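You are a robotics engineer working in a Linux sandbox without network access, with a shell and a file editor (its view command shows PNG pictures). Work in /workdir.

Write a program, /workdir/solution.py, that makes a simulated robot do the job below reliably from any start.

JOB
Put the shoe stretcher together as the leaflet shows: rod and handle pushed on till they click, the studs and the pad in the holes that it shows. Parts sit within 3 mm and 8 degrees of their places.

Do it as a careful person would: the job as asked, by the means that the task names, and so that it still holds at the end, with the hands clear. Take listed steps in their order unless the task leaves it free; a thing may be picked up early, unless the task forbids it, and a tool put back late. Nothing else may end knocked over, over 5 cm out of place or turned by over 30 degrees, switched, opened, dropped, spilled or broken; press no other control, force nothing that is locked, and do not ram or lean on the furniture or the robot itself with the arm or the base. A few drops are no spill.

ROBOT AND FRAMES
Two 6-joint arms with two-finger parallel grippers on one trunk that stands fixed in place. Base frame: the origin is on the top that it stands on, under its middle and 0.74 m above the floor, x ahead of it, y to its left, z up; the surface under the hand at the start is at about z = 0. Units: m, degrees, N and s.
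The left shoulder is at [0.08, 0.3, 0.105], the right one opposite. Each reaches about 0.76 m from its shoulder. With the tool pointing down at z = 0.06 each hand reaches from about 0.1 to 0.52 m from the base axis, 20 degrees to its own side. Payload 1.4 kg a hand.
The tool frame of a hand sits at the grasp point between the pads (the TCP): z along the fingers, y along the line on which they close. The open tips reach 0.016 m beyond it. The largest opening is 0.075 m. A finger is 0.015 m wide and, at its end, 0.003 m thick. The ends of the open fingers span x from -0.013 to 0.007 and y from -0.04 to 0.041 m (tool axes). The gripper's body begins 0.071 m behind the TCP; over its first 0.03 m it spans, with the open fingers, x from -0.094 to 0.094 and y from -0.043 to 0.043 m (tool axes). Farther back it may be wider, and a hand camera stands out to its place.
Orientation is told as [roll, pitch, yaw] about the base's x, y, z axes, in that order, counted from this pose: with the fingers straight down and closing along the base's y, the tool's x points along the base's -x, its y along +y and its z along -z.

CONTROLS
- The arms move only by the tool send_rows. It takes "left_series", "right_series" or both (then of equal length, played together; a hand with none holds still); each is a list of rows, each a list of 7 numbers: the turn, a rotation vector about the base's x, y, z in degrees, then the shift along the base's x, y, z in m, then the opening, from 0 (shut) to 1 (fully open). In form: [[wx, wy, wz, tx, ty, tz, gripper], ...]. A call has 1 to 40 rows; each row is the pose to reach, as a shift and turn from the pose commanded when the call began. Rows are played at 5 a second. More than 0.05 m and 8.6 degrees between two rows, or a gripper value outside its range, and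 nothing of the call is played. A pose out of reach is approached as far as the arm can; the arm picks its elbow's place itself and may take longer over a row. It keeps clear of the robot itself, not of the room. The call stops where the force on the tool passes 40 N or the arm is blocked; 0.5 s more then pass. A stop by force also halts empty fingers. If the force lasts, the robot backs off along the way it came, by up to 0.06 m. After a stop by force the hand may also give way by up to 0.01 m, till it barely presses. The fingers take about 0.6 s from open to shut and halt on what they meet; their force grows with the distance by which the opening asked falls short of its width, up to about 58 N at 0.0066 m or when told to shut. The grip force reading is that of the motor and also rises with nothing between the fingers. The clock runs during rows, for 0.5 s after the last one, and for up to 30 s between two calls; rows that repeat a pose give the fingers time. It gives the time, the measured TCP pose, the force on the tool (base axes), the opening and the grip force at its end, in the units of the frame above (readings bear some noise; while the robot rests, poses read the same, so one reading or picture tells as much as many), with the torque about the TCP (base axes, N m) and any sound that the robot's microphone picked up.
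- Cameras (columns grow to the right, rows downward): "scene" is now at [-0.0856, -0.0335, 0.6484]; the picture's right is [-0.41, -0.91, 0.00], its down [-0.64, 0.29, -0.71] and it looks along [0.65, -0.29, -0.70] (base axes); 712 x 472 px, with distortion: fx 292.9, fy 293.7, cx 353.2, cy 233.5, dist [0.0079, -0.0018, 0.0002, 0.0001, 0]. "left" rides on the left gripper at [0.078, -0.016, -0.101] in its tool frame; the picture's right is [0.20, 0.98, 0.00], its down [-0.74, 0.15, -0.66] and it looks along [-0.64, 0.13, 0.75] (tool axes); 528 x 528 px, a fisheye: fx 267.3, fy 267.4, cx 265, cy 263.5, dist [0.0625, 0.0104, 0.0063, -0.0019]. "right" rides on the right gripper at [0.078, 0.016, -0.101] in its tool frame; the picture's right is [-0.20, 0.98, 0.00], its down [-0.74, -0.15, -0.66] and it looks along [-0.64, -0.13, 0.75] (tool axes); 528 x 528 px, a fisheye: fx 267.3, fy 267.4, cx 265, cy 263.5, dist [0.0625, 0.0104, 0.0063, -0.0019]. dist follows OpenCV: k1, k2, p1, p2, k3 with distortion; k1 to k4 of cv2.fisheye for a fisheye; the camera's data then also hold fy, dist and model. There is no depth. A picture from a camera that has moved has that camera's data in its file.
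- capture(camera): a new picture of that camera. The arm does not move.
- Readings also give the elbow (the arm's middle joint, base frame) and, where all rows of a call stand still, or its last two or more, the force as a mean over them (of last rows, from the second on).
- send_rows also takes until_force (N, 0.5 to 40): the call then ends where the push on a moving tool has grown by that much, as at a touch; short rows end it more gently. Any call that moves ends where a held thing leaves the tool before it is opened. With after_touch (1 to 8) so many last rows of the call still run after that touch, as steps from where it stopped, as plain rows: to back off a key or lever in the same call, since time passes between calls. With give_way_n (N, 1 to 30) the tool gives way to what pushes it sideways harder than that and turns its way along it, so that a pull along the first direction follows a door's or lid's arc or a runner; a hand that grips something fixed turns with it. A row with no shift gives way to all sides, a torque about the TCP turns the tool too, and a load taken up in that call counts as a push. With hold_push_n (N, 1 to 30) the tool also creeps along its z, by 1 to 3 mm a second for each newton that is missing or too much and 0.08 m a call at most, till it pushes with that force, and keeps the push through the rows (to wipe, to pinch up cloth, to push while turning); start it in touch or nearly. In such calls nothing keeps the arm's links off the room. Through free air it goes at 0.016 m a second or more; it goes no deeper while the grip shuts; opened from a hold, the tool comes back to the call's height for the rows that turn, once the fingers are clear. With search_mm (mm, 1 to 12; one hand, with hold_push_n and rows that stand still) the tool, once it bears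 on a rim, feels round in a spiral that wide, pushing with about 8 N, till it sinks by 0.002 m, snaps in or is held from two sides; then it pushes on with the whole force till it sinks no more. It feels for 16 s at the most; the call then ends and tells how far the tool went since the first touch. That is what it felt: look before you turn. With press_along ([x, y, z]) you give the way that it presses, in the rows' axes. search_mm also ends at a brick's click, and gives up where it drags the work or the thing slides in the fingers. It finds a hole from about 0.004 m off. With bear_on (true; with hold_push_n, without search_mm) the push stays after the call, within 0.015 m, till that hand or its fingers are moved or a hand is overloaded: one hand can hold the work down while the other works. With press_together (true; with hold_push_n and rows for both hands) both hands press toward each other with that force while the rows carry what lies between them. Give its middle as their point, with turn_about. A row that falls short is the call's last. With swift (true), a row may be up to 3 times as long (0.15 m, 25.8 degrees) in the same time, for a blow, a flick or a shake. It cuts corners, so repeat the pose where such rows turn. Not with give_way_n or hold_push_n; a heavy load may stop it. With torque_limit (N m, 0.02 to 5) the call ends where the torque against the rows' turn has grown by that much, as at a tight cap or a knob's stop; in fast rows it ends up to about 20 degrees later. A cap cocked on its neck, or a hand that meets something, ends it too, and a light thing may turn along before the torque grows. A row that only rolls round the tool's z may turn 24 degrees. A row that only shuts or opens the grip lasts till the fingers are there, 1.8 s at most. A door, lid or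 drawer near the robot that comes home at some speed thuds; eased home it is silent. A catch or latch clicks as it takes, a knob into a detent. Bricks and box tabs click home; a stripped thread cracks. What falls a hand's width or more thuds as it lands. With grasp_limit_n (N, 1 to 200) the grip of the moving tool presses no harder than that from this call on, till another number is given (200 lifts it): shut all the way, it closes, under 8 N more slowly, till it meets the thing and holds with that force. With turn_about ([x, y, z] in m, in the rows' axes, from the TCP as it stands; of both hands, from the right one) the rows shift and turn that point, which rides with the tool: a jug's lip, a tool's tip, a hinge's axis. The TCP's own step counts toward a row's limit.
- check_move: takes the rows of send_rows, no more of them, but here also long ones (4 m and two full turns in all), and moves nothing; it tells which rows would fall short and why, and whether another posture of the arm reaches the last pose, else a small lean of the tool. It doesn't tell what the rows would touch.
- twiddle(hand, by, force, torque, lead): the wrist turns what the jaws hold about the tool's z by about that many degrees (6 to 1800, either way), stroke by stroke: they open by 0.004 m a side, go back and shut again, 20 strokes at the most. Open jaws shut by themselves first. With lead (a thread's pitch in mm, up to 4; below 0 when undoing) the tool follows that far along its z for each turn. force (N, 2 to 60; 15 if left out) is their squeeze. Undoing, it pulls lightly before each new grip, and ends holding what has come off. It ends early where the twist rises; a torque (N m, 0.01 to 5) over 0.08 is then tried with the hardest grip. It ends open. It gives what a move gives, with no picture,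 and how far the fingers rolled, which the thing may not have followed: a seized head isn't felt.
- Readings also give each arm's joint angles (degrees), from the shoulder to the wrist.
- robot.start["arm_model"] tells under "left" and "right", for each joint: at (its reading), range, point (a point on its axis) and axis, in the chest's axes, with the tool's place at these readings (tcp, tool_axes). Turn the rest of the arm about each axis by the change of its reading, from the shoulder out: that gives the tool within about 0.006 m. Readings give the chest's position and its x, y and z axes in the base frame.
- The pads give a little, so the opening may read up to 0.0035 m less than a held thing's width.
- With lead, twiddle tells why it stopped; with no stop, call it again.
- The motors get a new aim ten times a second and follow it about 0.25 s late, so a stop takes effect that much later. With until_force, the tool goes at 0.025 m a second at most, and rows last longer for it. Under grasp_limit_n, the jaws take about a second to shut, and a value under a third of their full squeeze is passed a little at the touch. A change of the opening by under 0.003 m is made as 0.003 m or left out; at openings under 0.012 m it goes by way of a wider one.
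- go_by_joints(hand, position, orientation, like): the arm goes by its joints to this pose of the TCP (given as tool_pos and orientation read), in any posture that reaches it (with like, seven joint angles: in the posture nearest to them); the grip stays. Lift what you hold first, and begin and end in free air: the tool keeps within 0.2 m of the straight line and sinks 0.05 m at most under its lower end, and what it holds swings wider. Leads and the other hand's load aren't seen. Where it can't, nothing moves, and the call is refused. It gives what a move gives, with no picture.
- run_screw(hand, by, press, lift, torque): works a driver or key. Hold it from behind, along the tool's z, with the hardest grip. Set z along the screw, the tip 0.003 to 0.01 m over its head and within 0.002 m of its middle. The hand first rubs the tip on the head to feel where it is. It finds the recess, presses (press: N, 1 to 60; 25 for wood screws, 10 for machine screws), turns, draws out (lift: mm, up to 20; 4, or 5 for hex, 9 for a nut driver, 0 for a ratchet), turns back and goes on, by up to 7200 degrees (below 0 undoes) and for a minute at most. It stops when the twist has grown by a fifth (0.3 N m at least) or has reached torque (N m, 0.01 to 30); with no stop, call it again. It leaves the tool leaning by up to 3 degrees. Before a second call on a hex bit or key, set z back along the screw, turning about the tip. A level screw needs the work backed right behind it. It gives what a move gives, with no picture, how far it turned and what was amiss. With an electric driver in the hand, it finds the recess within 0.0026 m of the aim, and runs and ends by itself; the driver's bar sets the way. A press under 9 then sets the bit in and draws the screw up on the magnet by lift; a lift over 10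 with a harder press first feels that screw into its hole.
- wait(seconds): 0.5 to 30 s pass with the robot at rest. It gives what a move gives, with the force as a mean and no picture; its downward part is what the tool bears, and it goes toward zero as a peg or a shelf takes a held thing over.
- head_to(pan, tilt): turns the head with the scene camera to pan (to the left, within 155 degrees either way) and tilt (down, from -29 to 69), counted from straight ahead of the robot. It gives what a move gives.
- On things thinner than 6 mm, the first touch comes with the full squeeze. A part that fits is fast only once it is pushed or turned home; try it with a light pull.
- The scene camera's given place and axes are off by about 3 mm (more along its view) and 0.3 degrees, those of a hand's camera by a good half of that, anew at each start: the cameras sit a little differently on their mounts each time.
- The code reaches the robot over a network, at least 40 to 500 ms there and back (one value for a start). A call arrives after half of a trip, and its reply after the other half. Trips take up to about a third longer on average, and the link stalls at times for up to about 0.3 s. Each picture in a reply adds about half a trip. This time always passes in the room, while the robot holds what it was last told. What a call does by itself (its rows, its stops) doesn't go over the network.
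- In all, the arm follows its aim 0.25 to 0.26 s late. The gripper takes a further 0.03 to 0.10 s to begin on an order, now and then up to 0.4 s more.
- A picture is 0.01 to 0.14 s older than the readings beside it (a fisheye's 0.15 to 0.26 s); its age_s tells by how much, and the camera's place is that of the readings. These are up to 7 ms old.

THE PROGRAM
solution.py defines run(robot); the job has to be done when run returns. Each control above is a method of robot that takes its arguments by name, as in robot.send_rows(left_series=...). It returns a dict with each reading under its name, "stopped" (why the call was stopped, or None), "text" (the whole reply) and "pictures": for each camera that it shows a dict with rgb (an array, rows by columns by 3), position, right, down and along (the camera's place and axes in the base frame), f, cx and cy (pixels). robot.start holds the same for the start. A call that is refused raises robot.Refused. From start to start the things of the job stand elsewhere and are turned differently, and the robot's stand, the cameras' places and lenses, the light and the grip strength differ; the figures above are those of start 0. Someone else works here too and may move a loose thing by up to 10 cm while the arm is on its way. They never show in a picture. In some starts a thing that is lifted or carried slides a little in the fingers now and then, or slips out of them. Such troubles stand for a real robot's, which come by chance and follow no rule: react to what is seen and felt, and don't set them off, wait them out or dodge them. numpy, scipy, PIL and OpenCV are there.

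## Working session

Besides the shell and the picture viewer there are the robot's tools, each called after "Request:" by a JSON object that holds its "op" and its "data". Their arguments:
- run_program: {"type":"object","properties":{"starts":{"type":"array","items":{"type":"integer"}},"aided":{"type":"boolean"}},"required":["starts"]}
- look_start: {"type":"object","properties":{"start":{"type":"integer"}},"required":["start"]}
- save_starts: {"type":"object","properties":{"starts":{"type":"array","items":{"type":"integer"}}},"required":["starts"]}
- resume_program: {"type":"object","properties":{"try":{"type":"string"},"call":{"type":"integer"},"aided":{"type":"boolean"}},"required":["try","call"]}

Start 0 reads:
clock: 0.0
left_tool_pos: [0.396, 0.296, 0.1155]
left_orientation: [-0.2, 1.1, 0.0]
left_ft_force: [0.0, 0.1, 1.3]
left_moment: [-0.02, -0.01, 0.0]
left_opening: 0.075
left_grasp_force: 0.2
left_joint angles: [0.5, 25.2, 0.0, 76.0, 79.9, 89.7, 0.5]
left_elbow: [0.1929, 0.2991, 0.3441]
right_tool_pos: [0.1877, -0.6283, 0.1188]
right_orientation: [-0.5, 0.3, -0.2]
right_ft_force: [-0.3, 0.1, -0.6]
right_moment: [0.02, 0.0, -0.02]
right_opening: 0.075
right_grasp_force: 0.1
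right_joint angles: [-62.1, 21.6, 0.0, 80.2, 77.9, 90.5, -62.0]
right_elbow: [0.1149, -0.4041, 0.3499]
chest position: [0.0001, -0.0001, 0.1049]
chest axes: [[1.0, 0.0, 0.0], [0.0, 1.0, 0.0], [0.0, 0.0, 1.0]]
head pan, tilt: [-24.2, 44.7]
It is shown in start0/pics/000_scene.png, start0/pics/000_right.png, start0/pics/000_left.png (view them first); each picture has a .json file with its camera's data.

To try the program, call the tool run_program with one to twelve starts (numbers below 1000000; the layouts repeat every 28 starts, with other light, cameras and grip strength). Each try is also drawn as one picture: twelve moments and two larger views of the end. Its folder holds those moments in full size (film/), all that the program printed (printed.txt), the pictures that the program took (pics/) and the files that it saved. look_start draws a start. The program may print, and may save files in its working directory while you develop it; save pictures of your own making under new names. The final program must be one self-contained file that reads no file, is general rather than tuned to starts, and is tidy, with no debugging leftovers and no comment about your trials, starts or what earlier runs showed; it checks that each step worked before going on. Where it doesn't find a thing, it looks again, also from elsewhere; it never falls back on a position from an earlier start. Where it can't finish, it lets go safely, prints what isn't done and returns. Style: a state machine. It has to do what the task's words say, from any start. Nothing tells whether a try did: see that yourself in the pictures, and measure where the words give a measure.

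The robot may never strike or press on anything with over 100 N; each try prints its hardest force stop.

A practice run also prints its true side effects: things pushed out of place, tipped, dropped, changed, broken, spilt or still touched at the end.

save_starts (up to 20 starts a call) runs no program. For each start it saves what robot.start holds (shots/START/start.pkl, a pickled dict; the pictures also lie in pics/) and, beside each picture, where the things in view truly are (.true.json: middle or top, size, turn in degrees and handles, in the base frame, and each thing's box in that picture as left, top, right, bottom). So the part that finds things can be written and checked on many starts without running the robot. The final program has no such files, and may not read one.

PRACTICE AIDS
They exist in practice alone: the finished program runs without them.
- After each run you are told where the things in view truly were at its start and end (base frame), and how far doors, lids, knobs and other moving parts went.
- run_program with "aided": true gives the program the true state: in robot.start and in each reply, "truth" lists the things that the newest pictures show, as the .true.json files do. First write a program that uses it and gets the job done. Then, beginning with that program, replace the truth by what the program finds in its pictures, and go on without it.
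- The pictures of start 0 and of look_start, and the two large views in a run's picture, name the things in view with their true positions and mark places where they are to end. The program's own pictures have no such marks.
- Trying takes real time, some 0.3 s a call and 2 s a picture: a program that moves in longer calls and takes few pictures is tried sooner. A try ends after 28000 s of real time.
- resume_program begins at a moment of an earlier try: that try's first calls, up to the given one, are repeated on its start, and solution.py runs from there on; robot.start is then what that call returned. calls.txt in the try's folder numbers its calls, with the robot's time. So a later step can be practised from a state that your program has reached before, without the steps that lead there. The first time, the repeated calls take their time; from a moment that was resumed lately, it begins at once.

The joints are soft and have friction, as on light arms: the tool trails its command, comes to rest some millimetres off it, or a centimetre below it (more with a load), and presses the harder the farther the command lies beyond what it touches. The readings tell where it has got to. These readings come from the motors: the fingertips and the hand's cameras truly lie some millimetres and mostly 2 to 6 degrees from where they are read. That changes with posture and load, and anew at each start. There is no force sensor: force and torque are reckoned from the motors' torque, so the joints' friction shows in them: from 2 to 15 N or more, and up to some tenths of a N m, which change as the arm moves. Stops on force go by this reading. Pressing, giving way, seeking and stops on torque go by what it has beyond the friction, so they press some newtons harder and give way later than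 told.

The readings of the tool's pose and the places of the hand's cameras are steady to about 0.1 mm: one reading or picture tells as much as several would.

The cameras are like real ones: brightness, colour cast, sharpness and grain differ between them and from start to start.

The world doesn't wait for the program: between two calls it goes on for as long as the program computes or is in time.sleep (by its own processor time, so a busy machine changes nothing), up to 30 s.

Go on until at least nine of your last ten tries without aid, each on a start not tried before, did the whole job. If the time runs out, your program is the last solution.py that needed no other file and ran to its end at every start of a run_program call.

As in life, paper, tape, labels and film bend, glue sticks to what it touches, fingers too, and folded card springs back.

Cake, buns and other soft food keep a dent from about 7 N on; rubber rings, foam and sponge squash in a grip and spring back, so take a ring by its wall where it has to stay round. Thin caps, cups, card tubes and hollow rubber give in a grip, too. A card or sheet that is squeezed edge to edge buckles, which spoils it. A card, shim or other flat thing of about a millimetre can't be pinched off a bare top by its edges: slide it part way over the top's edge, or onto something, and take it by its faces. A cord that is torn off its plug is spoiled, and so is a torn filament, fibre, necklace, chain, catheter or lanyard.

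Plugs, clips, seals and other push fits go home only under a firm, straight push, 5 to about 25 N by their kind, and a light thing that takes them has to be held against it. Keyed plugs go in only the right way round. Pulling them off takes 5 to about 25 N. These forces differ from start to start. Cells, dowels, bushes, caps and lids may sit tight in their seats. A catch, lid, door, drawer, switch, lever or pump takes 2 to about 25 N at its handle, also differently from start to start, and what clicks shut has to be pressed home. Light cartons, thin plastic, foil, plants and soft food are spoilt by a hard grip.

```bash
cd /workdir; ls -laR . | head -50; cat start0/pics/*.json; nproc; free -g; python3 -V; pip list 2>/dev/null | head -50
```

```text
.:
total 16
drwxr-xr-x  4 agent agent 4096 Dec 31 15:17 .
drwxr-xr-x 22 root  root  4096 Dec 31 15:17 ..
drwxr-xr-x  2 agent agent 4096 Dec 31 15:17 pics
drwxr-xr-x  3 agent agent 4096 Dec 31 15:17 start0

./pics:
total 8
drwxr-xr-x 2 agent agent 4096 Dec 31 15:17 .
drwxr-xr-x 4 agent agent 4096 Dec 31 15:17 ..

./start0:
total 12
drwxr-xr-x 3 agent agent 4096 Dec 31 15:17 .
drwxr-xr-x 4 agent agent 4096 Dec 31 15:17 ..
drwxr-xr-x 2 agent agent 4096 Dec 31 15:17 pics

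./start0/pics:
total 1308
drwxr-xr-x 2 agent agent   4096 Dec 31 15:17 .
drwxr-xr-x 3 agent agent   4096 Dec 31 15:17 ..
-rw-r--r-- 1 agent agent    271 Jan  1  1970 000_left.json
-rw-r--r-- 1 agent agent 366331 Jan  1  1970 000_left.png
-rw-r--r-- 1 agent agent    276 Jan  1  1970 000_right.json
-rw-r--r-- 1 agent agent 408472 Jan  1  1970 000_right.png
-rw-r--r-- 1 agent agent    279 Jan  1  1970 000_scene.json
-rw-r--r-- 1 agent agent 537680 Jan  1  1970 000_scene.png
{"position": [0.3201, 0.281, 0.2176], "right": [-0.203, 0.9792, 0.0009], "down": [0.7508, 0.1551, 0.6421], "along": [0.6285, 0.131, -0.7667], "f": 267.3, "cx": 265.0, "cy": 263.5, "fy": 267.4, "dist": [0.0625, 0.0104, 0.0063, -0.0019], "model": "fisheye", "age_s": 0.215}{"position": [0.1109, -0.6104, 0.2199], "right": [0.2055, 0.9786, -0.0077], "down": [0.7414, -0.1505, 0.654], "along": [0.6389, -0.1402, -0.7565], "f": 267.3, "cx": 265.0, "cy": 263.5, "fy": 267.4, "dist": [0.0625, 0.0104, 0.0063, -0.0019], "model": "fisheye", "age_s": 0.199}{"position": [-0.0856, -0.0335, 0.6484], "right": [-0.4106, -0.9118, 0.0], "down": [-0.6417, 0.2889, -0.7105], "along": [0.6478, -0.2917, -0.7037], "f": 292.9, "cx": 353.2, "cy": 233.5, "fy": 293.7, "dist": [0.0079, -0.0018, 0.0002, 0.0001, 0], "model": "radial", "age_s": 0.054}2
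               total        used        free      shared  buff/cache   available
Mem:               3           0           3           0           0           3
Swap:              0           0           0
Python 3.13.15
```

View /workdir/start0/pics/000_scene.png

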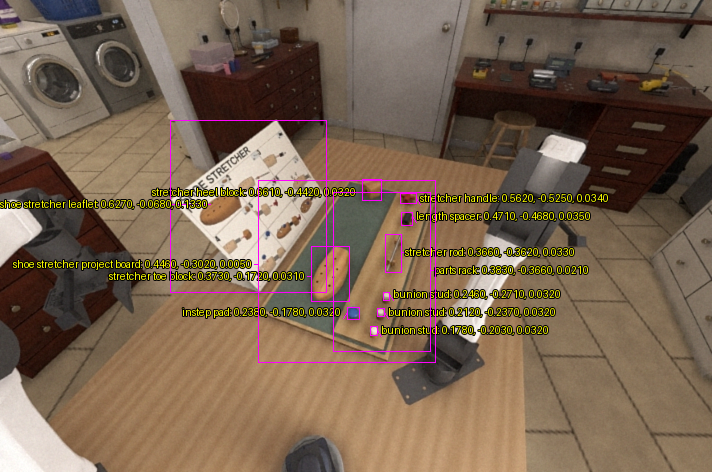

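View /workdir/start0/pics/000_right.png

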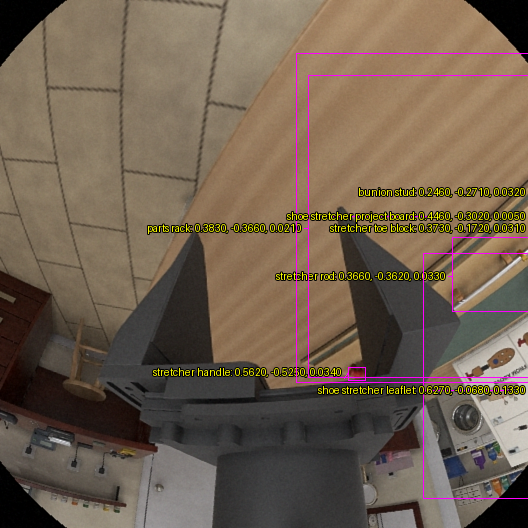

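View /workdir/start0/pics/000_left.png

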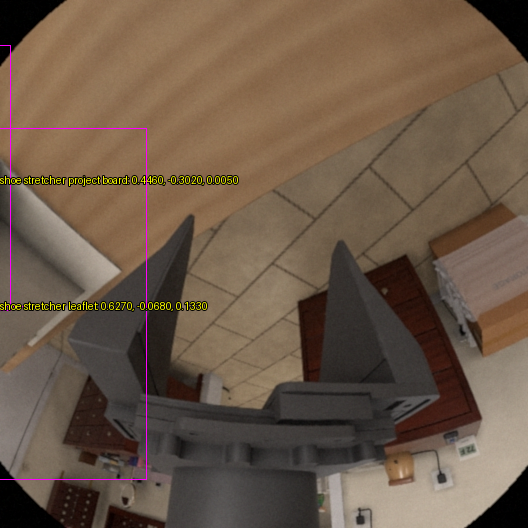

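Request:
{"op": "save_starts", "data": {"starts": [0,1,2,3,4,5,6,7,8,9,10,11,12,13,14,15,16,17,18,19]}}

```text
shots/0: start.pkl, pics/000_scene.true.json, pics/000_right.true.json, pics/000_left.true.json
shots/1: start.pkl, pics/000_scene.true.json, pics/000_right.true.json, pics/000_left.true.json
shots/2: start.pkl, pics/000_scene.true.json, pics/000_right.true.json, pics/000_left.true.json
shots/3: start.pkl, pics/000_scene.true.json, pics/000_right.true.json, pics/000_left.true.json
shots/4: start.pkl, pics/000_scene.true.json, pics/000_right.true.json, pics/000_left.true.json
shots/5: start.pkl, pics/000_scene.true.json, pics/000_right.true.json, pics/000_left.true.json
shots/6: start.pkl, pics/000_scene.true.json, pics/000_right.true.json, pics/000_left.true.json
shots/7: start.pkl, pics/000_scene.true.json, pics/000_right.true.json, pics/000_left.true.json
shots/8: start.pkl, pics/000_scene.true.json, pics/000_right.true.json, pics/000_left.true.json
shots/9: start.pkl, pics/000_scene.true.json, pics/000_right.true.json, pics/000_left.true.json
shots/10: start.pkl, pics/000_scene.true.json, pics/000_right.true.json, pics/000_left.true.json
shots/11: start.pkl, pics/000_scene.true.json, pics/000_right.true.json, pics/000_left.true.json
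shots/12: start.pkl, pics/000_scene.true.json, pics/000_right.true.json, pics/000_left.true.json
shots/13: start.pkl, pics/000_scene.true.json, pics/000_right.true.json, pics/000_left.true.json
shots/14: start.pkl, pics/000_scene.true.json, pics/000_right.true.json, pics/000_left.true.json
shots/15: start.pkl, pics/000_scene.true.json, pics/000_right.true.json, pics/000_left.true.json
shots/16: start.pkl, pics/000_scene.true.json, pics/000_right.true.json, pics/000_left.true.json
shots/17: start.pkl, pics/000_scene.true.json, pics/000_right.true.json, pics/000_left.true.json
shots/18: start.pkl, pics/000_scene.true.json, pics/000_right.true.json, pics/000_left.true.json
shots/19: start.pkl, pics/000_scene.true.json, pics/000_right.true.json, pics/000_left.true.json
```

Request:
{"op": "save_starts", "data": {"starts": [20,21,22,23,24,25,26,27]}}

```text
shots/20: start.pkl, pics/000_scene.true.json, pics/000_right.true.json, pics/000_left.true.json
shots/21: start.pkl, pics/000_scene.true.json, pics/000_right.true.json, pics/000_left.true.json
shots/22: start.pkl, pics/000_scene.true.json, pics/000_right.true.json, pics/000_left.true.json
shots/23: start.pkl, pics/000_scene.true.json, pics/000_right.true.json, pics/000_left.true.json
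shots/24: start.pkl, pics/000_scene.true.json, pics/000_right.true.json, pics/000_left.true.json
shots/25: start.pkl, pics/000_scene.true.json, pics/000_right.true.json, pics/000_left.true.json
shots/26: start.pkl, pics/000_scene.true.json, pics/000_right.true.json, pics/000_left.true.json
shots/27: start.pkl, pics/000_scene.true.json, pics/000_right.true.json, pics/000_left.true.json
```

```bash
cd /workdir; ls -la shots/0 shots/0/pics; python3 -m json.tool shots/0/pics/000_scene.true.json | tr -d ' \n' | sed 's/},{/},\n{/g'; echo; python3 -c "
import pickle,numpy as np
d=pickle.load(open('shots/0/start.pkl','rb'))
for k,v in d.items():
    if k=='pictures':
        for c,p in v.items(): print(c,{a:(b if a!='rgb' else np.asarray(b).shape) for a,b in p.items()})
    else: print(k,':',v)
"; python3 -c "
import cv2,scipy,numpy,PIL;print(cv2.__version__,scipy.__version__,numpy.__version__,PIL.__version__)
import matplotlib"; which gcc g++ cc
```

```text
shots/0:
total 2636
drwxr-xr-x  3 agent agent    4096 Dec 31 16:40 .
drwxr-xr-x 30 agent agent    4096 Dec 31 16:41 ..
drwxr-xr-x  2 agent agent    4096 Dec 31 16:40 pics
-rw-r--r--  1 agent agent 2685901 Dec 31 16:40 start.pkl

shots/0/pics:
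total 1352
drwxr-xr-x 2 agent agent   4096 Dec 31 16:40 .
drwxr-xr-x 3 agent agent   4096 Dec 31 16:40 ..
-rw-r--r-- 1 agent agent    271 Jan  1  1970 000_left.json
-rw-r--r-- 1 agent agent 384748 Jan  1  1970 000_left.png
-rw-r--r-- 1 agent agent   1868 Jan  1  1970 000_left.true.json
-rw-r--r-- 1 agent agent    276 Jan  1  1970 000_right.json
-rw-r--r-- 1 agent agent 418618 Jan  1  1970 000_right.png
-rw-r--r-- 1 agent agent   2013 Jan  1  1970 000_right.true.json
-rw-r--r-- 1 agent agent    279 Jan  1  1970 000_scene.json
-rw-r--r-- 1 agent agent 542207 Jan  1  1970 000_scene.png
-rw-r--r-- 1 agent agent   2160 Jan  1  1970 000_scene.true.json
{"time_s":0.0,"things":[{"name":"stretchertoeblock","centre":[0.373,-0.172,0.031],"size":[0.044,0.078,0.152],"yaw":126.0,"tilt":90,"foot_top_z":[0.009,0.053],"box":[311,246,349,301]},
{"name":"lengthspacer","centre":[0.471,-0.468,0.035],"size":[0.04,0.024,0.024],"yaw":-45.0,"tilt":5,"foot_top_z":[0.022,0.048],"box":[401,212,412,225]},
{"name":"stretcherheelblock","centre":[0.661,-0.442,0.032],"size":[0.055,0.052,0.046],"yaw":-80.0,"tilt":0,"foot_top_z":[0.009,0.055],"box":[362,179,381,200]},
{"name":"bunionstud","centre":[0.178,-0.203,0.032],"size":[0.016,0.016,0.025],"yaw":-45.0,"tilt":0,"foot_top_z":[0.019,0.044],"box":[370,326,377,335]},
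{"name":"bunionstud","centre":[0.212,-0.237,0.032],"size":[0.016,0.016,0.025],"yaw":-45.0,"tilt":0,"foot_top_z":[0.019,0.044],"box":[377,308,384,316]},
{"name":"bunionstud","centre":[0.246,-0.271,0.032],"size":[0.016,0.016,0.025],"yaw":-45.0,"tilt":0,"foot_top_z":[0.019,0.044],"box":[383,292,389,300]},
{"name":"insteppad","centre":[0.238,-0.178,0.032],"size":[0.028,0.028,0.025],"yaw":-45.0,"tilt":0,"foot_top_z":[0.019,0.044],"box":[347,307,359,319]},
{"name":"stretcherrod","centre":[0.366,-0.362,0.033],"size":[0.016,0.016,0.143],"yaw":-135.0,"tilt":90,"foot_top_z":[0.024,0.042],"box":[385,234,401,272]},
{"name":"stretcherhandle","centre":[0.562,-0.525,0.034],"size":[0.018,0.054,0.034],"yaw":129.0,"tilt":90,"foot_top_z":[0.025,0.043],"box":[400,193,416,203]},
{"name":"partsrack","centre":[0.383,-0.366,0.021],"size":[0.57,0.12,0.024],"yaw":-45.0,"tilt":0,"foot_top_z":[0.009,0.033],"box":[333,192,430,351]},
{"name":"shoestretcherprojectboard","centre":[0.446,-0.302,0.005],"size":[0.6,0.33,0.009],"yaw":-45.0,"tilt":0,"foot_top_z":[0.0,0.009],"box":[258,180,435,362]},
{"name":"shoestretcherleaflet","centre":[0.627,-0.068,0.133],"size":[0.42,0.193,0.265],"yaw":-45.0,"tilt":0,"foot_top_z":[0.0,0.265],"box":[170,120,326,292]}]}
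stopped : None
text : clock: 0.0
left_tool_pos: [0.396, 0.296, 0.1155]
left_orientation: [-0.2, 1.1, 0.0]
left_ft_force: [0.0, 0.1, 1.3]
left_moment: [-0.02, -0.01, 0.0]
left_opening: 0.075
left_grasp_force: 0.2
left_joint angles: [0.5, 25.2, 0.0, 76.0, 79.9, 89.7, 0.5]
left_elbow: [0.1929, 0.2991, 0.3441]
right_tool_pos: [0.1877, -0.6283, 0.1188]
right_orientation: [-0.5, 0.3, -0.2]
right_ft_force: [-0.3, 0.1, -0.6]
right_moment: [0.02, 0.0, -0.02]
right_opening: 0.075
right_grasp_force: 0.1
right_joint angles: [-62.1, 21.6, 0.0, 80.2, 77.9, 90.5, -62.0]
right_elbow: [0.1149, -0.4041, 0.3499]
chest position: [0.0001, -0.0001, 0.1049]
chest axes: [[1.0, 0.0, 0.0], [0.0, 1.0, 0.0], [0.0, 0.0, 1.0]]
head pan, tilt: [-24.2, 44.7]
clock : 0.0
left_tool_pos : [0.396, 0.296, 0.1155]
left_orientation : [-0.2, 1.1, 0.0]
left_ft_force : [0.0, 0.1, 1.3]
left_moment : [-0.02, -0.01, 0.0]
left_opening : 0.075
left_grasp_force : 0.2
left_joint angles : [0.5, 25.2, 0.0, 76.0, 79.9, 89.7, 0.5]
left_elbow : [0.1929, 0.2991, 0.3441]
right_tool_pos : [0.1877, -0.6283, 0.1188]
right_orientation : [-0.5, 0.3, -0.2]
right_ft_force : [-0.3, 0.1, -0.6]
right_moment : [0.02, 0.0, -0.02]
right_opening : 0.075
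right_grasp_force : 0.1
right_joint angles : [-62.1, 21.6, 0.0, 80.2, 77.9, 90.5, -62.0]
right_elbow : [0.1149, -0.4041, 0.3499]
chest position : [0.0001, -0.0001, 0.1049]
chest axes : [[1.0, 0.0, 0.0], [0.0, 1.0, 0.0], [0.0, 0.0, 1.0]]
head pan, tilt : [-24.2, 44.7]
scene {'position': array([-0.0856, -0.0335,  0.6484]), 'right': array([-0.4106, -0.9118,  0.    ]), 'down': array([-0.6417,  0.2889, -0.7105]), 'along': array([ 0.6478, -0.2917, -0.7037]), 'f': 292.9, 'cx': 353.2, 'cy': 233.5, 'fy': 293.7, 'dist': array([ 0.0079, -0.0018,  0.0002,  0.0001,  0.    ]), 'model': 'radial', 'age_s': 0.054, 'rgb': (472, 712, 3)}
right {'position': array([ 0.1109, -0.6104,  0.2199]), 'right': array([ 0.2055,  0.9786, -0.0077]), 'down': array([ 0.7414, -0.1505,  0.654 ]), 'along': array([ 0.6389, -0.1402, -0.7565]), 'f': 267.3, 'cx': 265.0, 'cy': 263.5, 'fy': 267.4, 'dist': array([ 0.0625,  0.0104,  0.0063, -0.0019]), 'model': 'fisheye', 'age_s': 0.199, 'rgb': (528, 528, 3)}
left {'position': array([0.3201, 0.281 , 0.2176]), 'right': array([-2.030e-01,  9.792e-01,  9.000e-04]), 'down': array([0.7508, 0.1551, 0.6421]), 'along': array([ 0.6285,  0.131 , -0.7667]), 'f': 267.3, 'cx': 265.0, 'cy': 263.5, 'fy': 267.4, 'dist': array([ 0.0625,  0.0104,  0.0063, -0.0019]), 'model': 'fisheye', 'age_s': 0.215, 'rgb': (528, 528, 3)}
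arm_model : {'left': {'at': [0.48, 25.24, 0.0, 76.01, 79.86, 89.75, 0.45], 'range': [[-148.0, 173.0], [-88.0, 118.0], [0.0, 0.0], [2.0, 175.0], [-88.0, 88.0], [2.0, 178.0], [-118.0, 118.0]], 'point': [[0.06, 0.3, -0.0409], [0.08, 0.2998, 0.0], [0.08, 0.2998, 0.0], [0.1926, 0.2989, 0.2388], [0.4446, 0.2967, 0.2499], [0.4826, 0.2964, 0.1751], [0.4424, 0.2966, 0.1406]], 'axis': [[0.0, 0.0, -1.0], [0.0084, 1.0, 0.0], [0.0, 0.0, 0.0], [0.0084, 1.0, 0.0], [0.0084, 1.0, 0.0], [0.9998, -0.0084, -0.0194], [0.0195, 0.0042, 0.9998]], 'slides': [False, False, False, False, False, False, False], 'tcp': [0.3959, 0.2961, 0.0105], 'tool_axes': [[-0.9998, 0.0005, 0.0195], [0.0004, 1.0, -0.0042], [-0.0195, -0.0042, -0.9998]]}, 'right': {'at': [-62.15, 21.64, 0.0, 80.21, 77.88, 90.5, -61.96], 'range': [[-148.0, 173.0], [-88.0, 118.0], [0.0, 0.0], [2.0, 175.0], [-88.0, 88.0], [2.0, 178.0], [-118.0, 118.0]], 'point': [[0.06, -0.3, -0.0409], [0.0694, -0.3177, 0.0], [0.0694, -0.3177, 0.0], [0.1149, -0.4038, 0.2454], [0.2326, -0.6267, 0.2538], [0.2512, -0.6619, 0.18], [0.2326, -0.6273, 0.1445]], 'axis': [[0.0, 0.0, 1.0], [0.8842, 0.4672, 0.0], [0.0, 0.0, 0.0], [0.8842, 0.4672, 0.0], [0.8842, 0.4672, 0.0], [-0.4672, 0.8841, -0.0046], [-0.0056, -0.0081, -1.0]], 'slides': [False, False, False, False, False, False, False], 'tcp': [0.1878, -0.6282, 0.0138], 'tool_axes': [[-1.0, 0.0033, 0.0056], [0.0032, 1.0, -0.0082], [-0.0056, -0.0081, -1.0]]}}
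4.12.0 1.16.1 2.3.5 12.3.0Traceback (most recent call last):
  File "<string>", line 3, in <module>
    import matplotlib
ModuleNotFoundError: No module named 'matplotlib'
which: no gcc in (/usr/local/sbin:/usr/local/bin:/usr/sbin:/usr/bin:/sbin:/bin)
which: no g++ in (/usr/local/sbin:/usr/local/bin:/usr/sbin:/usr/bin:/sbin:/bin)
which: no cc in (/usr/local/sbin:/usr/local/bin:/usr/sbin:/usr/bin:/sbin:/bin)
```

```bash
cd /workdir; mkdir -p dev v; cat > dev/t1.py <<'E'
import json,pickle,numpy as np,cv2
for s in range(28):
    t=json.load(open(f'shots/{s}/pics/000_scene.true.json'))['things']
    d=pickle.load(open(f'shots/{s}/start.pkl','rb'))
    b=[x for x in t if 'board' in x['name']][0]
    print(s,'board',b['centre'],b['size'],b['yaw'],'L',d['left_tool_pos'],'R',d['right_tool_pos'],d['head pan, tilt'])
    a=np.radians(b['yaw']);R=np.array([[np.cos(a),np.sin(a)],[-np.sin(a),np.cos(a)]])
    for x in t:
        if x is b: continue
        p=R@(np.array(x['centre'][:2])-b['centre'][:2])
        print('     %-25s %6.3f %6.3f z%.3f'%(x['name'],*p,x['centre'][2]),x['size'],'yaw',(x['yaw']-b['yaw']+180)%360-180,x['tilt'],x['foot_top_z'])
E
python3 dev/t1.py > v/t1.txt; head -100 v/t1.txt; grep board v/t1.txt
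python3 -c "
import cv2,numpy as np
for k in range(0,28,6):
    ims=[cv2.imread(f'shots/{s%28}/pics/000_scene.png') for s in range(k,k+6)]
    cv2.imwrite(f'v/m{k}.png',np.vstack([np.hstack(ims[i:i+2]) for i in (0,2,4)]))
im=cv2.imread('shots/0/pics/000_scene.png')[110:370,160:450]
cv2.imwrite('v/a.png',cv2.resize(im,None,fx=4,fy=4,interpolation=cv2.INTER_CUBIC))
"
```

```text
0 board [0.446, -0.302, 0.005] [0.6, 0.33, 0.009] -45.0 L [0.396, 0.296, 0.1155] R [0.1877, -0.6283, 0.1188] [-24.2, 44.7]
     stretcher toe block       -0.144  0.040 z0.031 [0.044, 0.078, 0.152] yaw 171.0 90 [0.009, 0.053]
     length spacer              0.135 -0.100 z0.035 [0.04, 0.024, 0.024] yaw 0.0 5 [0.022, 0.048]
     stretcher heel block       0.251  0.053 z0.032 [0.055, 0.052, 0.046] yaw -35.0 0 [0.009, 0.055]
     bunion stud               -0.260 -0.120 z0.032 [0.016, 0.016, 0.025] yaw 0.0 0 [0.019, 0.044]
     bunion stud               -0.211 -0.120 z0.032 [0.016, 0.016, 0.025] yaw 0.0 0 [0.019, 0.044]
     bunion stud               -0.163 -0.120 z0.032 [0.016, 0.016, 0.025] yaw 0.0 0 [0.019, 0.044]
     instep pad                -0.235 -0.059 z0.032 [0.028, 0.028, 0.025] yaw 0.0 0 [0.019, 0.044]
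     stretcher rod             -0.014 -0.099 z0.033 [0.016, 0.016, 0.143] yaw -90.0 90 [0.024, 0.042]
     stretcher handle           0.240 -0.076 z0.034 [0.018, 0.054, 0.034] yaw 174.0 90 [0.025, 0.043]
     parts rack                 0.001 -0.090 z0.021 [0.57, 0.12, 0.024] yaw 0.0 0 [0.009, 0.033]
     shoe stretcher leaflet    -0.037  0.293 z0.133 [0.42, 0.193, 0.265] yaw 0.0 0 [0.0, 0.265]
1 board [0.427, -0.172, 0.005] [0.6, 0.33, 0.009] -50.0 L [0.3981, 0.2955, 0.115] R [0.3975, -0.2961, 0.1209] [-1.7, 51.3]
     stretcher toe block       -0.143  0.041 z0.031 [0.044, 0.078, 0.152] yaw 171.0 90 [0.009, 0.053]
     length spacer              0.134 -0.100 z0.035 [0.04, 0.024, 0.024] yaw 0.0 5 [0.022, 0.048]
     stretcher heel block       0.258  0.055 z0.032 [0.055, 0.052, 0.046] yaw -158.0 0 [0.009, 0.055]
     bunion stud               -0.261 -0.119 z0.032 [0.016, 0.016, 0.025] yaw 0.0 0 [0.019, 0.044]
     bunion stud               -0.213 -0.119 z0.032 [0.016, 0.016, 0.025] yaw 0.0 0 [0.019, 0.044]
     bunion stud               -0.165 -0.119 z0.032 [0.016, 0.016, 0.025] yaw 0.0 0 [0.019, 0.044]
     instep pad                -0.236 -0.058 z0.032 [0.028, 0.028, 0.025] yaw 0.0 0 [0.019, 0.044]
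     stretcher rod             -0.015 -0.099 z0.033 [0.016, 0.016, 0.143] yaw -90.0 90 [0.024, 0.042]
     stretcher handle           0.238 -0.077 z0.034 [0.018, 0.054, 0.034] yaw 174.0 90 [0.025, 0.043]
     parts rack                -0.001 -0.090 z0.021 [0.57, 0.12, 0.024] yaw 0.0 0 [0.009, 0.033]
     shoe stretcher leaflet    -0.001  0.308 z0.133 [0.42, 0.193, 0.265] yaw 4.0 0 [0.0, 0.265]
2 board [0.347, -0.219, 0.005] [0.6, 0.33, 0.009] -47.0 L [0.3983, 0.2958, 0.1152] R [0.398, -0.296, 0.1204] [-14.7, 57.9]
     stretcher toe block       -0.144  0.039 z0.031 [0.044, 0.078, 0.152] yaw 172.0 90 [0.009, 0.053]
     length spacer              0.135 -0.099 z0.035 [0.04, 0.024, 0.024] yaw 0.0 5 [0.022, 0.048]
     stretcher heel block       0.278  0.092 z0.032 [0.055, 0.052, 0.046] yaw 178.0 0 [0.009, 0.055]
     bunion stud               -0.260 -0.122 z0.032 [0.016, 0.016, 0.025] yaw 0.0 0 [0.019, 0.044]
     bunion stud               -0.212 -0.121 z0.032 [0.016, 0.016, 0.025] yaw 0.0 0 [0.019, 0.044]
     bunion stud               -0.163 -0.121 z0.032 [0.016, 0.016, 0.025] yaw 0.0 0 [0.019, 0.044]
     instep pad                -0.235 -0.061 z0.032 [0.028, 0.028, 0.025] yaw 0.0 0 [0.019, 0.044]
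     stretcher rod             -0.014 -0.099 z0.033 [0.016, 0.016, 0.143] yaw -90.0 90 [0.024, 0.042]
     stretcher handle           0.239 -0.074 z0.034 [0.018, 0.054, 0.034] yaw 174.0 90 [0.025, 0.043]
     parts rack                -0.000 -0.090 z0.021 [0.57, 0.12, 0.024] yaw 0.0 0 [0.009, 0.033]
     shoe stretcher leaflet     0.006  0.301 z0.133 [0.42, 0.193, 0.265] yaw 2.0 0 [0.0, 0.265]
3 board [0.3, -0.35, 0.005] [0.6, 0.33, 0.009] -90.0 L [0.398, 0.2955, 0.1147] R [0.3975, -0.2967, 0.1206] [-51.7, 56.7]
     stretcher toe block       -0.144  0.040 z0.031 [0.044, 0.078, 0.152] yaw 171.0 90 [0.009, 0.053]
     length spacer              0.135 -0.099 z0.035 [0.04, 0.024, 0.024] yaw 0.0 5 [0.022, 0.048]
     stretcher heel block       0.277  0.046 z0.032 [0.055, 0.052, 0.046] yaw -73.0 0 [0.009, 0.055]
     bunion stud               -0.260 -0.120 z0.032 [0.016, 0.016, 0.025] yaw 0.0 0 [0.019, 0.044]
     bunion stud               -0.212 -0.120 z0.032 [0.016, 0.016, 0.025] yaw 0.0 0 [0.019, 0.044]
     bunion stud               -0.164 -0.120 z0.032 [0.016, 0.016, 0.025] yaw 0.0 0 [0.019, 0.044]
     instep pad                -0.235 -0.060 z0.032 [0.028, 0.028, 0.025] yaw 0.0 0 [0.019, 0.044]
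     stretcher rod             -0.015 -0.099 z0.033 [0.016, 0.016, 0.143] yaw -90.0 90 [0.024, 0.042]
     stretcher handle           0.239 -0.075 z0.034 [0.018, 0.054, 0.034] yaw 174.0 90 [0.025, 0.043]
     shoe stretcher leaflet    -0.005  0.280 z0.133 [0.42, 0.193, 0.265] yaw 0.0 0 [0.0, 0.265]
     parts rack                -0.000 -0.090 z0.021 [0.57, 0.12, 0.024] yaw 0.0 0 [0.009, 0.033]
4 board [0.5, 0.05, 0.005] [0.6, 0.33, 0.009] 0.0 L [0.2978, 0.2434, 0.1323] R [0.3979, -0.2958, 0.1265] [-10.9, 44.6]
     stretcher toe block       -0.144  0.040 z0.031 [0.044, 0.078, 0.152] yaw 172.0 90 [0.009, 0.053]
     length spacer              0.135 -0.099 z0.035 [0.04, 0.024, 0.024] yaw 0.0 5 [0.022, 0.048]
     stretcher heel block       0.224  0.067 z0.032 [0.055, 0.052, 0.046] yaw -45.0 0 [0.009, 0.055]
     bunion stud               -0.260 -0.120 z0.032 [0.016, 0.016, 0.025] yaw 0.0 0 [0.019, 0.044]
     bunion stud               -0.212 -0.120 z0.032 [0.016, 0.016, 0.025] yaw 0.0 0 [0.019, 0.044]
     bunion stud               -0.164 -0.120 z0.032 [0.016, 0.016, 0.025] yaw 0.0 0 [0.019, 0.044]
     instep pad                -0.235 -0.060 z0.032 [0.028, 0.028, 0.025] yaw 0.0 0 [0.019, 0.044]
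     stretcher rod             -0.015 -0.099 z0.033 [0.016, 0.016, 0.143] yaw -90.0 90 [0.024, 0.042]
     stretcher handle           0.239 -0.075 z0.034 [0.018, 0.054, 0.034] yaw 174.0 90 [0.025, 0.043]
     shoe stretcher leaflet    -0.062  0.287 z0.133 [0.42, 0.193, 0.265] yaw -2.0 0 [0.0, 0.265]
     parts rack                 0.000 -0.090 z0.021 [0.57, 0.12, 0.024] yaw 0.0 0 [0.009, 0.033]
5 board [0.389, -0.106, 0.005] [0.6, 0.33, 0.009] -45.0 L [0.3872, 0.2207, 0.149] R [0.3957, -0.2954, 0.1225] [-6.0, 56.2]
     stretcher toe block       -0.144  0.040 z0.031 [0.044, 0.078, 0.152] yaw 171.0 90 [0.009, 0.053]
     length spacer              0.135 -0.100 z0.035 [0.04, 0.024, 0.024] yaw 0.0 5 [0.022, 0.048]
     stretcher heel block       0.280  0.035 z0.032 [0.055, 0.052, 0.046] yaw -48.0 0 [0.009, 0.055]
     bunion stud               -0.260 -0.120 z0.032 [0.016, 0.016, 0.025] yaw 0.0 0 [0.019, 0.044]
     bunion stud               -0.212 -0.120 z0.032 [0.016, 0.016, 0.025] yaw 0.0 0 [0.019, 0.044]
     bunion stud               -0.164 -0.120 z0.032 [0.016, 0.016, 0.025] yaw 0.0 0 [0.019, 0.044]
     instep pad                -0.235 -0.060 z0.032 [0.028, 0.028, 0.025] yaw 0.0 0 [0.019, 0.044]
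     stretcher rod             -0.015 -0.100 z0.033 [0.016, 0.016, 0.143] yaw -90.0 90 [0.024, 0.042]
     stretcher handle           0.239 -0.075 z0.034 [0.018, 0.054, 0.034] yaw 174.0 90 [0.025, 0.043]
     parts rack                 0.000 -0.091 z0.021 [0.57, 0.12, 0.024] yaw 0.0 0 [0.009, 0.033]
     shoe stretcher leaflet     0.023  0.289 z0.133 [0.42, 0.193, 0.265] yaw -1.0 0 [0.0, 0.265]
6 board [0.424, -0.212, 0.005] [0.6, 0.33, 0.009] -45.0 L [0.3982, 0.2953, 0.1146] R [0.3974, -0.296, 0.1206] [-38.1, 54.0]
     stretcher toe block       -0.144  0.040 z0.031 [0.044, 0.078, 0.152] yaw 172.0 90 [0.009, 0.053]
     length spacer              0.136 -0.099 z0.035 [0.04, 0.024, 0.024] yaw 0.0 5 [0.022, 0.048]
     stretcher heel block       0.226  0.093 z0.032 [0.055, 0.052, 0.046] yaw 54.0 0 [0.009, 0.055]
     bunion stud               -0.260 -0.120 z0.032 [0.016, 0.016, 0.025] yaw 0.0 0 [0.019, 0.044]
     bunion stud               -0.211 -0.120 z0.032 [0.016, 0.016, 0.025] yaw 0.0 0 [0.019, 0.044]
     bunion stud               -0.164 -0.120 z0.032 [0.016, 0.016, 0.025] yaw 0.0 0 [0.019, 0.044]
     instep pad                -0.235 -0.059 z0.032 [0.028, 0.028, 0.025] yaw 0.0 0 [0.019, 0.044]
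     stretcher rod             -0.014 -0.099 z0.033 [0.016, 0.016, 0.143] yaw -90.0 90 [0.024, 0.042]
     parts rack                 0.001 -0.090 z0.021 [0.57, 0.12, 0.024] yaw 0.0 0 [0.009, 0.033]
     shoe stretcher leaflet    -0.016  0.281 z0.133 [0.42, 0.193, 0.265] yaw 0.0 0 [0.0, 0.265]
7 board [0.488, 0.019, 0.005] [0.6, 0.33, 0.009] -7.0 L [0.3857, 0.2214, 0.1448] R [0.3973, -0.2958, 0.1206] [7.8, 53.7]
     stretcher toe block       -0.145  0.039 z0.031 [0.044, 0.078, 0.152] yaw 172.0 90 [0.009, 0.053]
     length spacer              0.136 -0.098 z0.035 [0.04, 0.024, 0.024] yaw 0.0 5 [0.022, 0.048]
     stretcher heel block       0.285  0.081 z0.032 [0.055, 0.052, 0.046] yaw -129.0 0 [0.009, 0.055]
     bunion stud               -0.259 -0.122 z0.032 [0.016, 0.016, 0.025] yaw 0.0 0 [0.019, 0.044]
     bunion stud               -0.212 -0.123 z0.032 [0.016, 0.016, 0.025] yaw 0.0 0 [0.019, 0.044]
     bunion stud               -0.163 -0.122 z0.032 [0.016, 0.016, 0.025] yaw 0.0 0 [0.019, 0.044]
     instep pad                -0.235 -0.062 z0.032 [0.028, 0.028, 0.025] yaw 0.0 0 [0.019, 0.044]
     stretcher rod             -0.014 -0.100 z0.033 [0.016, 0.016, 0.143] yaw -90.0 90 [0.024, 0.042]
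     stretcher handle           0.239 -0.073 z0.034 [0.018, 0.054, 0.034] yaw 174.0 90 [0.025, 0.043]
     shoe stretcher leaflet     0.012  0.324 z0.133 [0.42, 0.193, 0.265] yaw 9.0 0 [0.0, 0.265]
     parts rack                 0.000 -0.091 z0.021 [0.57, 0.12, 0.024] yaw 0.0 0 [0.009, 0.033]
8 board [0.456, -0.178, 0.005] [0.6, 0.33, 0.009] -45.0 L [0.3975, 0.2966, 0.1202] R [0.3966, -0.2958, 0.1249] [1.1, 58.4]
     stretcher toe block       -0.144  0.041 z0.031 [0.044, 0.078, 0.152] yaw 171.0 90 [0.009, 0.053]
     length spacer              0.134 -0.099 z0.035 [0.04, 0.024, 0.024] yaw 0.0 5 [0.022, 0.048]
     stretcher heel block       0.269  0.064 z0.032 [0.055, 0.052, 0.046] yaw -110.0 0 [0.009, 0.055]
     bunion stud               -0.260 -0.119 z0.032 [0.016, 0.016, 0.025] yaw 0.0 0 [0.019, 0.044]
0 board [0.446, -0.302, 0.005] [0.6, 0.33, 0.009] -45.0 L [0.396, 0.296, 0.1155] R [0.1877, -0.6283, 0.1188] [-24.2, 44.7]
1 board [0.427, -0.172, 0.005] [0.6, 0.33, 0.009] -50.0 L [0.3981, 0.2955, 0.115] R [0.3975, -0.2961, 0.1209] [-1.7, 51.3]
2 board [0.347, -0.219, 0.005] [0.6, 0.33, 0.009] -47.0 L [0.3983, 0.2958, 0.1152] R [0.398, -0.296, 0.1204] [-14.7, 57.9]
3 board [0.3, -0.35, 0.005] [0.6, 0.33, 0.009] -90.0 L [0.398, 0.2955, 0.1147] R [0.3975, -0.2967, 0.1206] [-51.7, 56.7]
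4 board [0.5, 0.05, 0.005] [0.6, 0.33, 0.009] 0.0 L [0.2978, 0.2434, 0.1323] R [0.3979, -0.2958, 0.1265] [-10.9, 44.6]
5 board [0.389, -0.106, 0.005] [0.6, 0.33, 0.009] -45.0 L [0.3872, 0.2207, 0.149] R [0.3957, -0.2954, 0.1225] [-6.0, 56.2]
6 board [0.424, -0.212, 0.005] [0.6, 0.33, 0.009] -45.0 L [0.3982, 0.2953, 0.1146] R [0.3974, -0.296, 0.1206] [-38.1, 54.0]
7 board [0.488, 0.019, 0.005] [0.6, 0.33, 0.009] -7.0 L [0.3857, 0.2214, 0.1448] R [0.3973, -0.2958, 0.1206] [7.8, 53.7]
8 board [0.456, -0.178, 0.005] [0.6, 0.33, 0.009] -45.0 L [0.3975, 0.2966, 0.1202] R [0.3966, -0.2958, 0.1249] [1.1, 58.4]
9 board [0.467, -0.319, 0.005] [0.6, 0.33, 0.009] -44.0 L [0.3968, 0.2959, 0.115] R [0.1881, -0.6286, 0.1185] [-24.5, 47.1]
10 board [0.389, -0.177, 0.005] [0.6, 0.33, 0.009] -45.0 L [0.397, 0.2953, 0.1156] R [0.3978, -0.2961, 0.1206] [-20.1, 58.5]
11 board [0.421, -0.205, 0.005] [0.6, 0.33, 0.009] -45.0 L [0.3977, 0.2958, 0.1169] R [0.3981, -0.2965, 0.1266] [-7.9, 53.4]
12 board [0.5, 0.05, 0.005] [0.6, 0.33, 0.009] 0.0 L [0.3869, 0.2206, 0.1302] R [0.397, -0.296, 0.1204] [-15.1, 48.9]
13 board [0.39, -0.254, 0.005] [0.6, 0.33, 0.009] -47.0 L [0.3947, 0.2962, 0.1153] R [0.3974, -0.2959, 0.1206] [-19.0, 48.6]
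14 board [0.476, 0.016, 0.005] [0.6, 0.33, 0.009] -7.0 L [0.3883, 0.2223, 0.1225] R [0.3962, -0.2963, 0.1213] [7.5, 50.6]
15 board [0.385, -0.242, 0.005] [0.6, 0.33, 0.009] -44.0 L [0.3977, 0.2957, 0.1145] R [0.3987, -0.2967, 0.1204] [-21.8, 54.8]
16 board [0.407, -0.194, 0.005] [0.6, 0.33, 0.009] -44.0 L [0.3978, 0.2958, 0.1148] R [0.3975, -0.2965, 0.1204] [-30.0, 52.8]
17 board [0.3, -0.34, 0.005] [0.6, 0.33, 0.009] -90.0 L [0.3971, 0.2961, 0.1148] R [0.3984, -0.2963, 0.1205] [-50.5, 60.1]
18 board [0.389, -0.247, 0.005] [0.6, 0.33, 0.009] -45.0 L [0.3977, 0.2959, 0.1106] R [0.3985, -0.2961, 0.1201] [-22.9, 50.2]
19 board [0.424, -0.283, 0.005] [0.6, 0.33, 0.009] -45.0 L [0.3976, 0.2964, 0.1154] R [0.1883, -0.6285, 0.1184] [-29.9, 51.1]
20 board [0.4, 0.05, 0.005] [0.6, 0.33, 0.009] 0.0 L [0.3847, 0.2217, 0.1311] R [0.3941, -0.2957, 0.1261] [12.0, 53.6]
21 board [0.454, -0.31, 0.005] [0.6, 0.33, 0.009] -44.0 L [0.396, 0.2966, 0.1153] R [0.3977, -0.2962, 0.1206] [-23.1, 50.6]
22 board [0.376, -0.248, 0.005] [0.6, 0.33, 0.009] -48.0 L [0.3969, 0.296, 0.1156] R [0.3977, -0.2957, 0.1209] [-24.2, 56.2]
23 board [0.464, -0.192, 0.005] [0.6, 0.33, 0.009] -48.0 L [0.3976, 0.296, 0.1156] R [0.3971, -0.2951, 0.1208] [-3.4, 46.5]
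24 board [0.3, -0.35, 0.005] [0.6, 0.33, 0.009] -90.0 L [0.3971, 0.2957, 0.1087] R [0.3953, -0.2959, 0.1229] [-29.8, 59.9]
25 board [0.4, 0.05, 0.005] [0.6, 0.33, 0.009] 0.0 L [0.3857, 0.2211, 0.131] R [0.3952, -0.2956, 0.127] [25.1, 51.2]
26 board [0.45, -0.322, 0.005] [0.6, 0.33, 0.009] -46.0 L [0.3932, 0.2957, 0.1159] R [0.1886, -0.6278, 0.1182] [-28.3, 40.5]
27 board [0.4, 0.05, 0.005] [0.6, 0.33, 0.009] 0.0 L [0.3878, 0.2211, 0.1268] R [0.397, -0.2957, 0.1253] [-3.0, 58.8]
```

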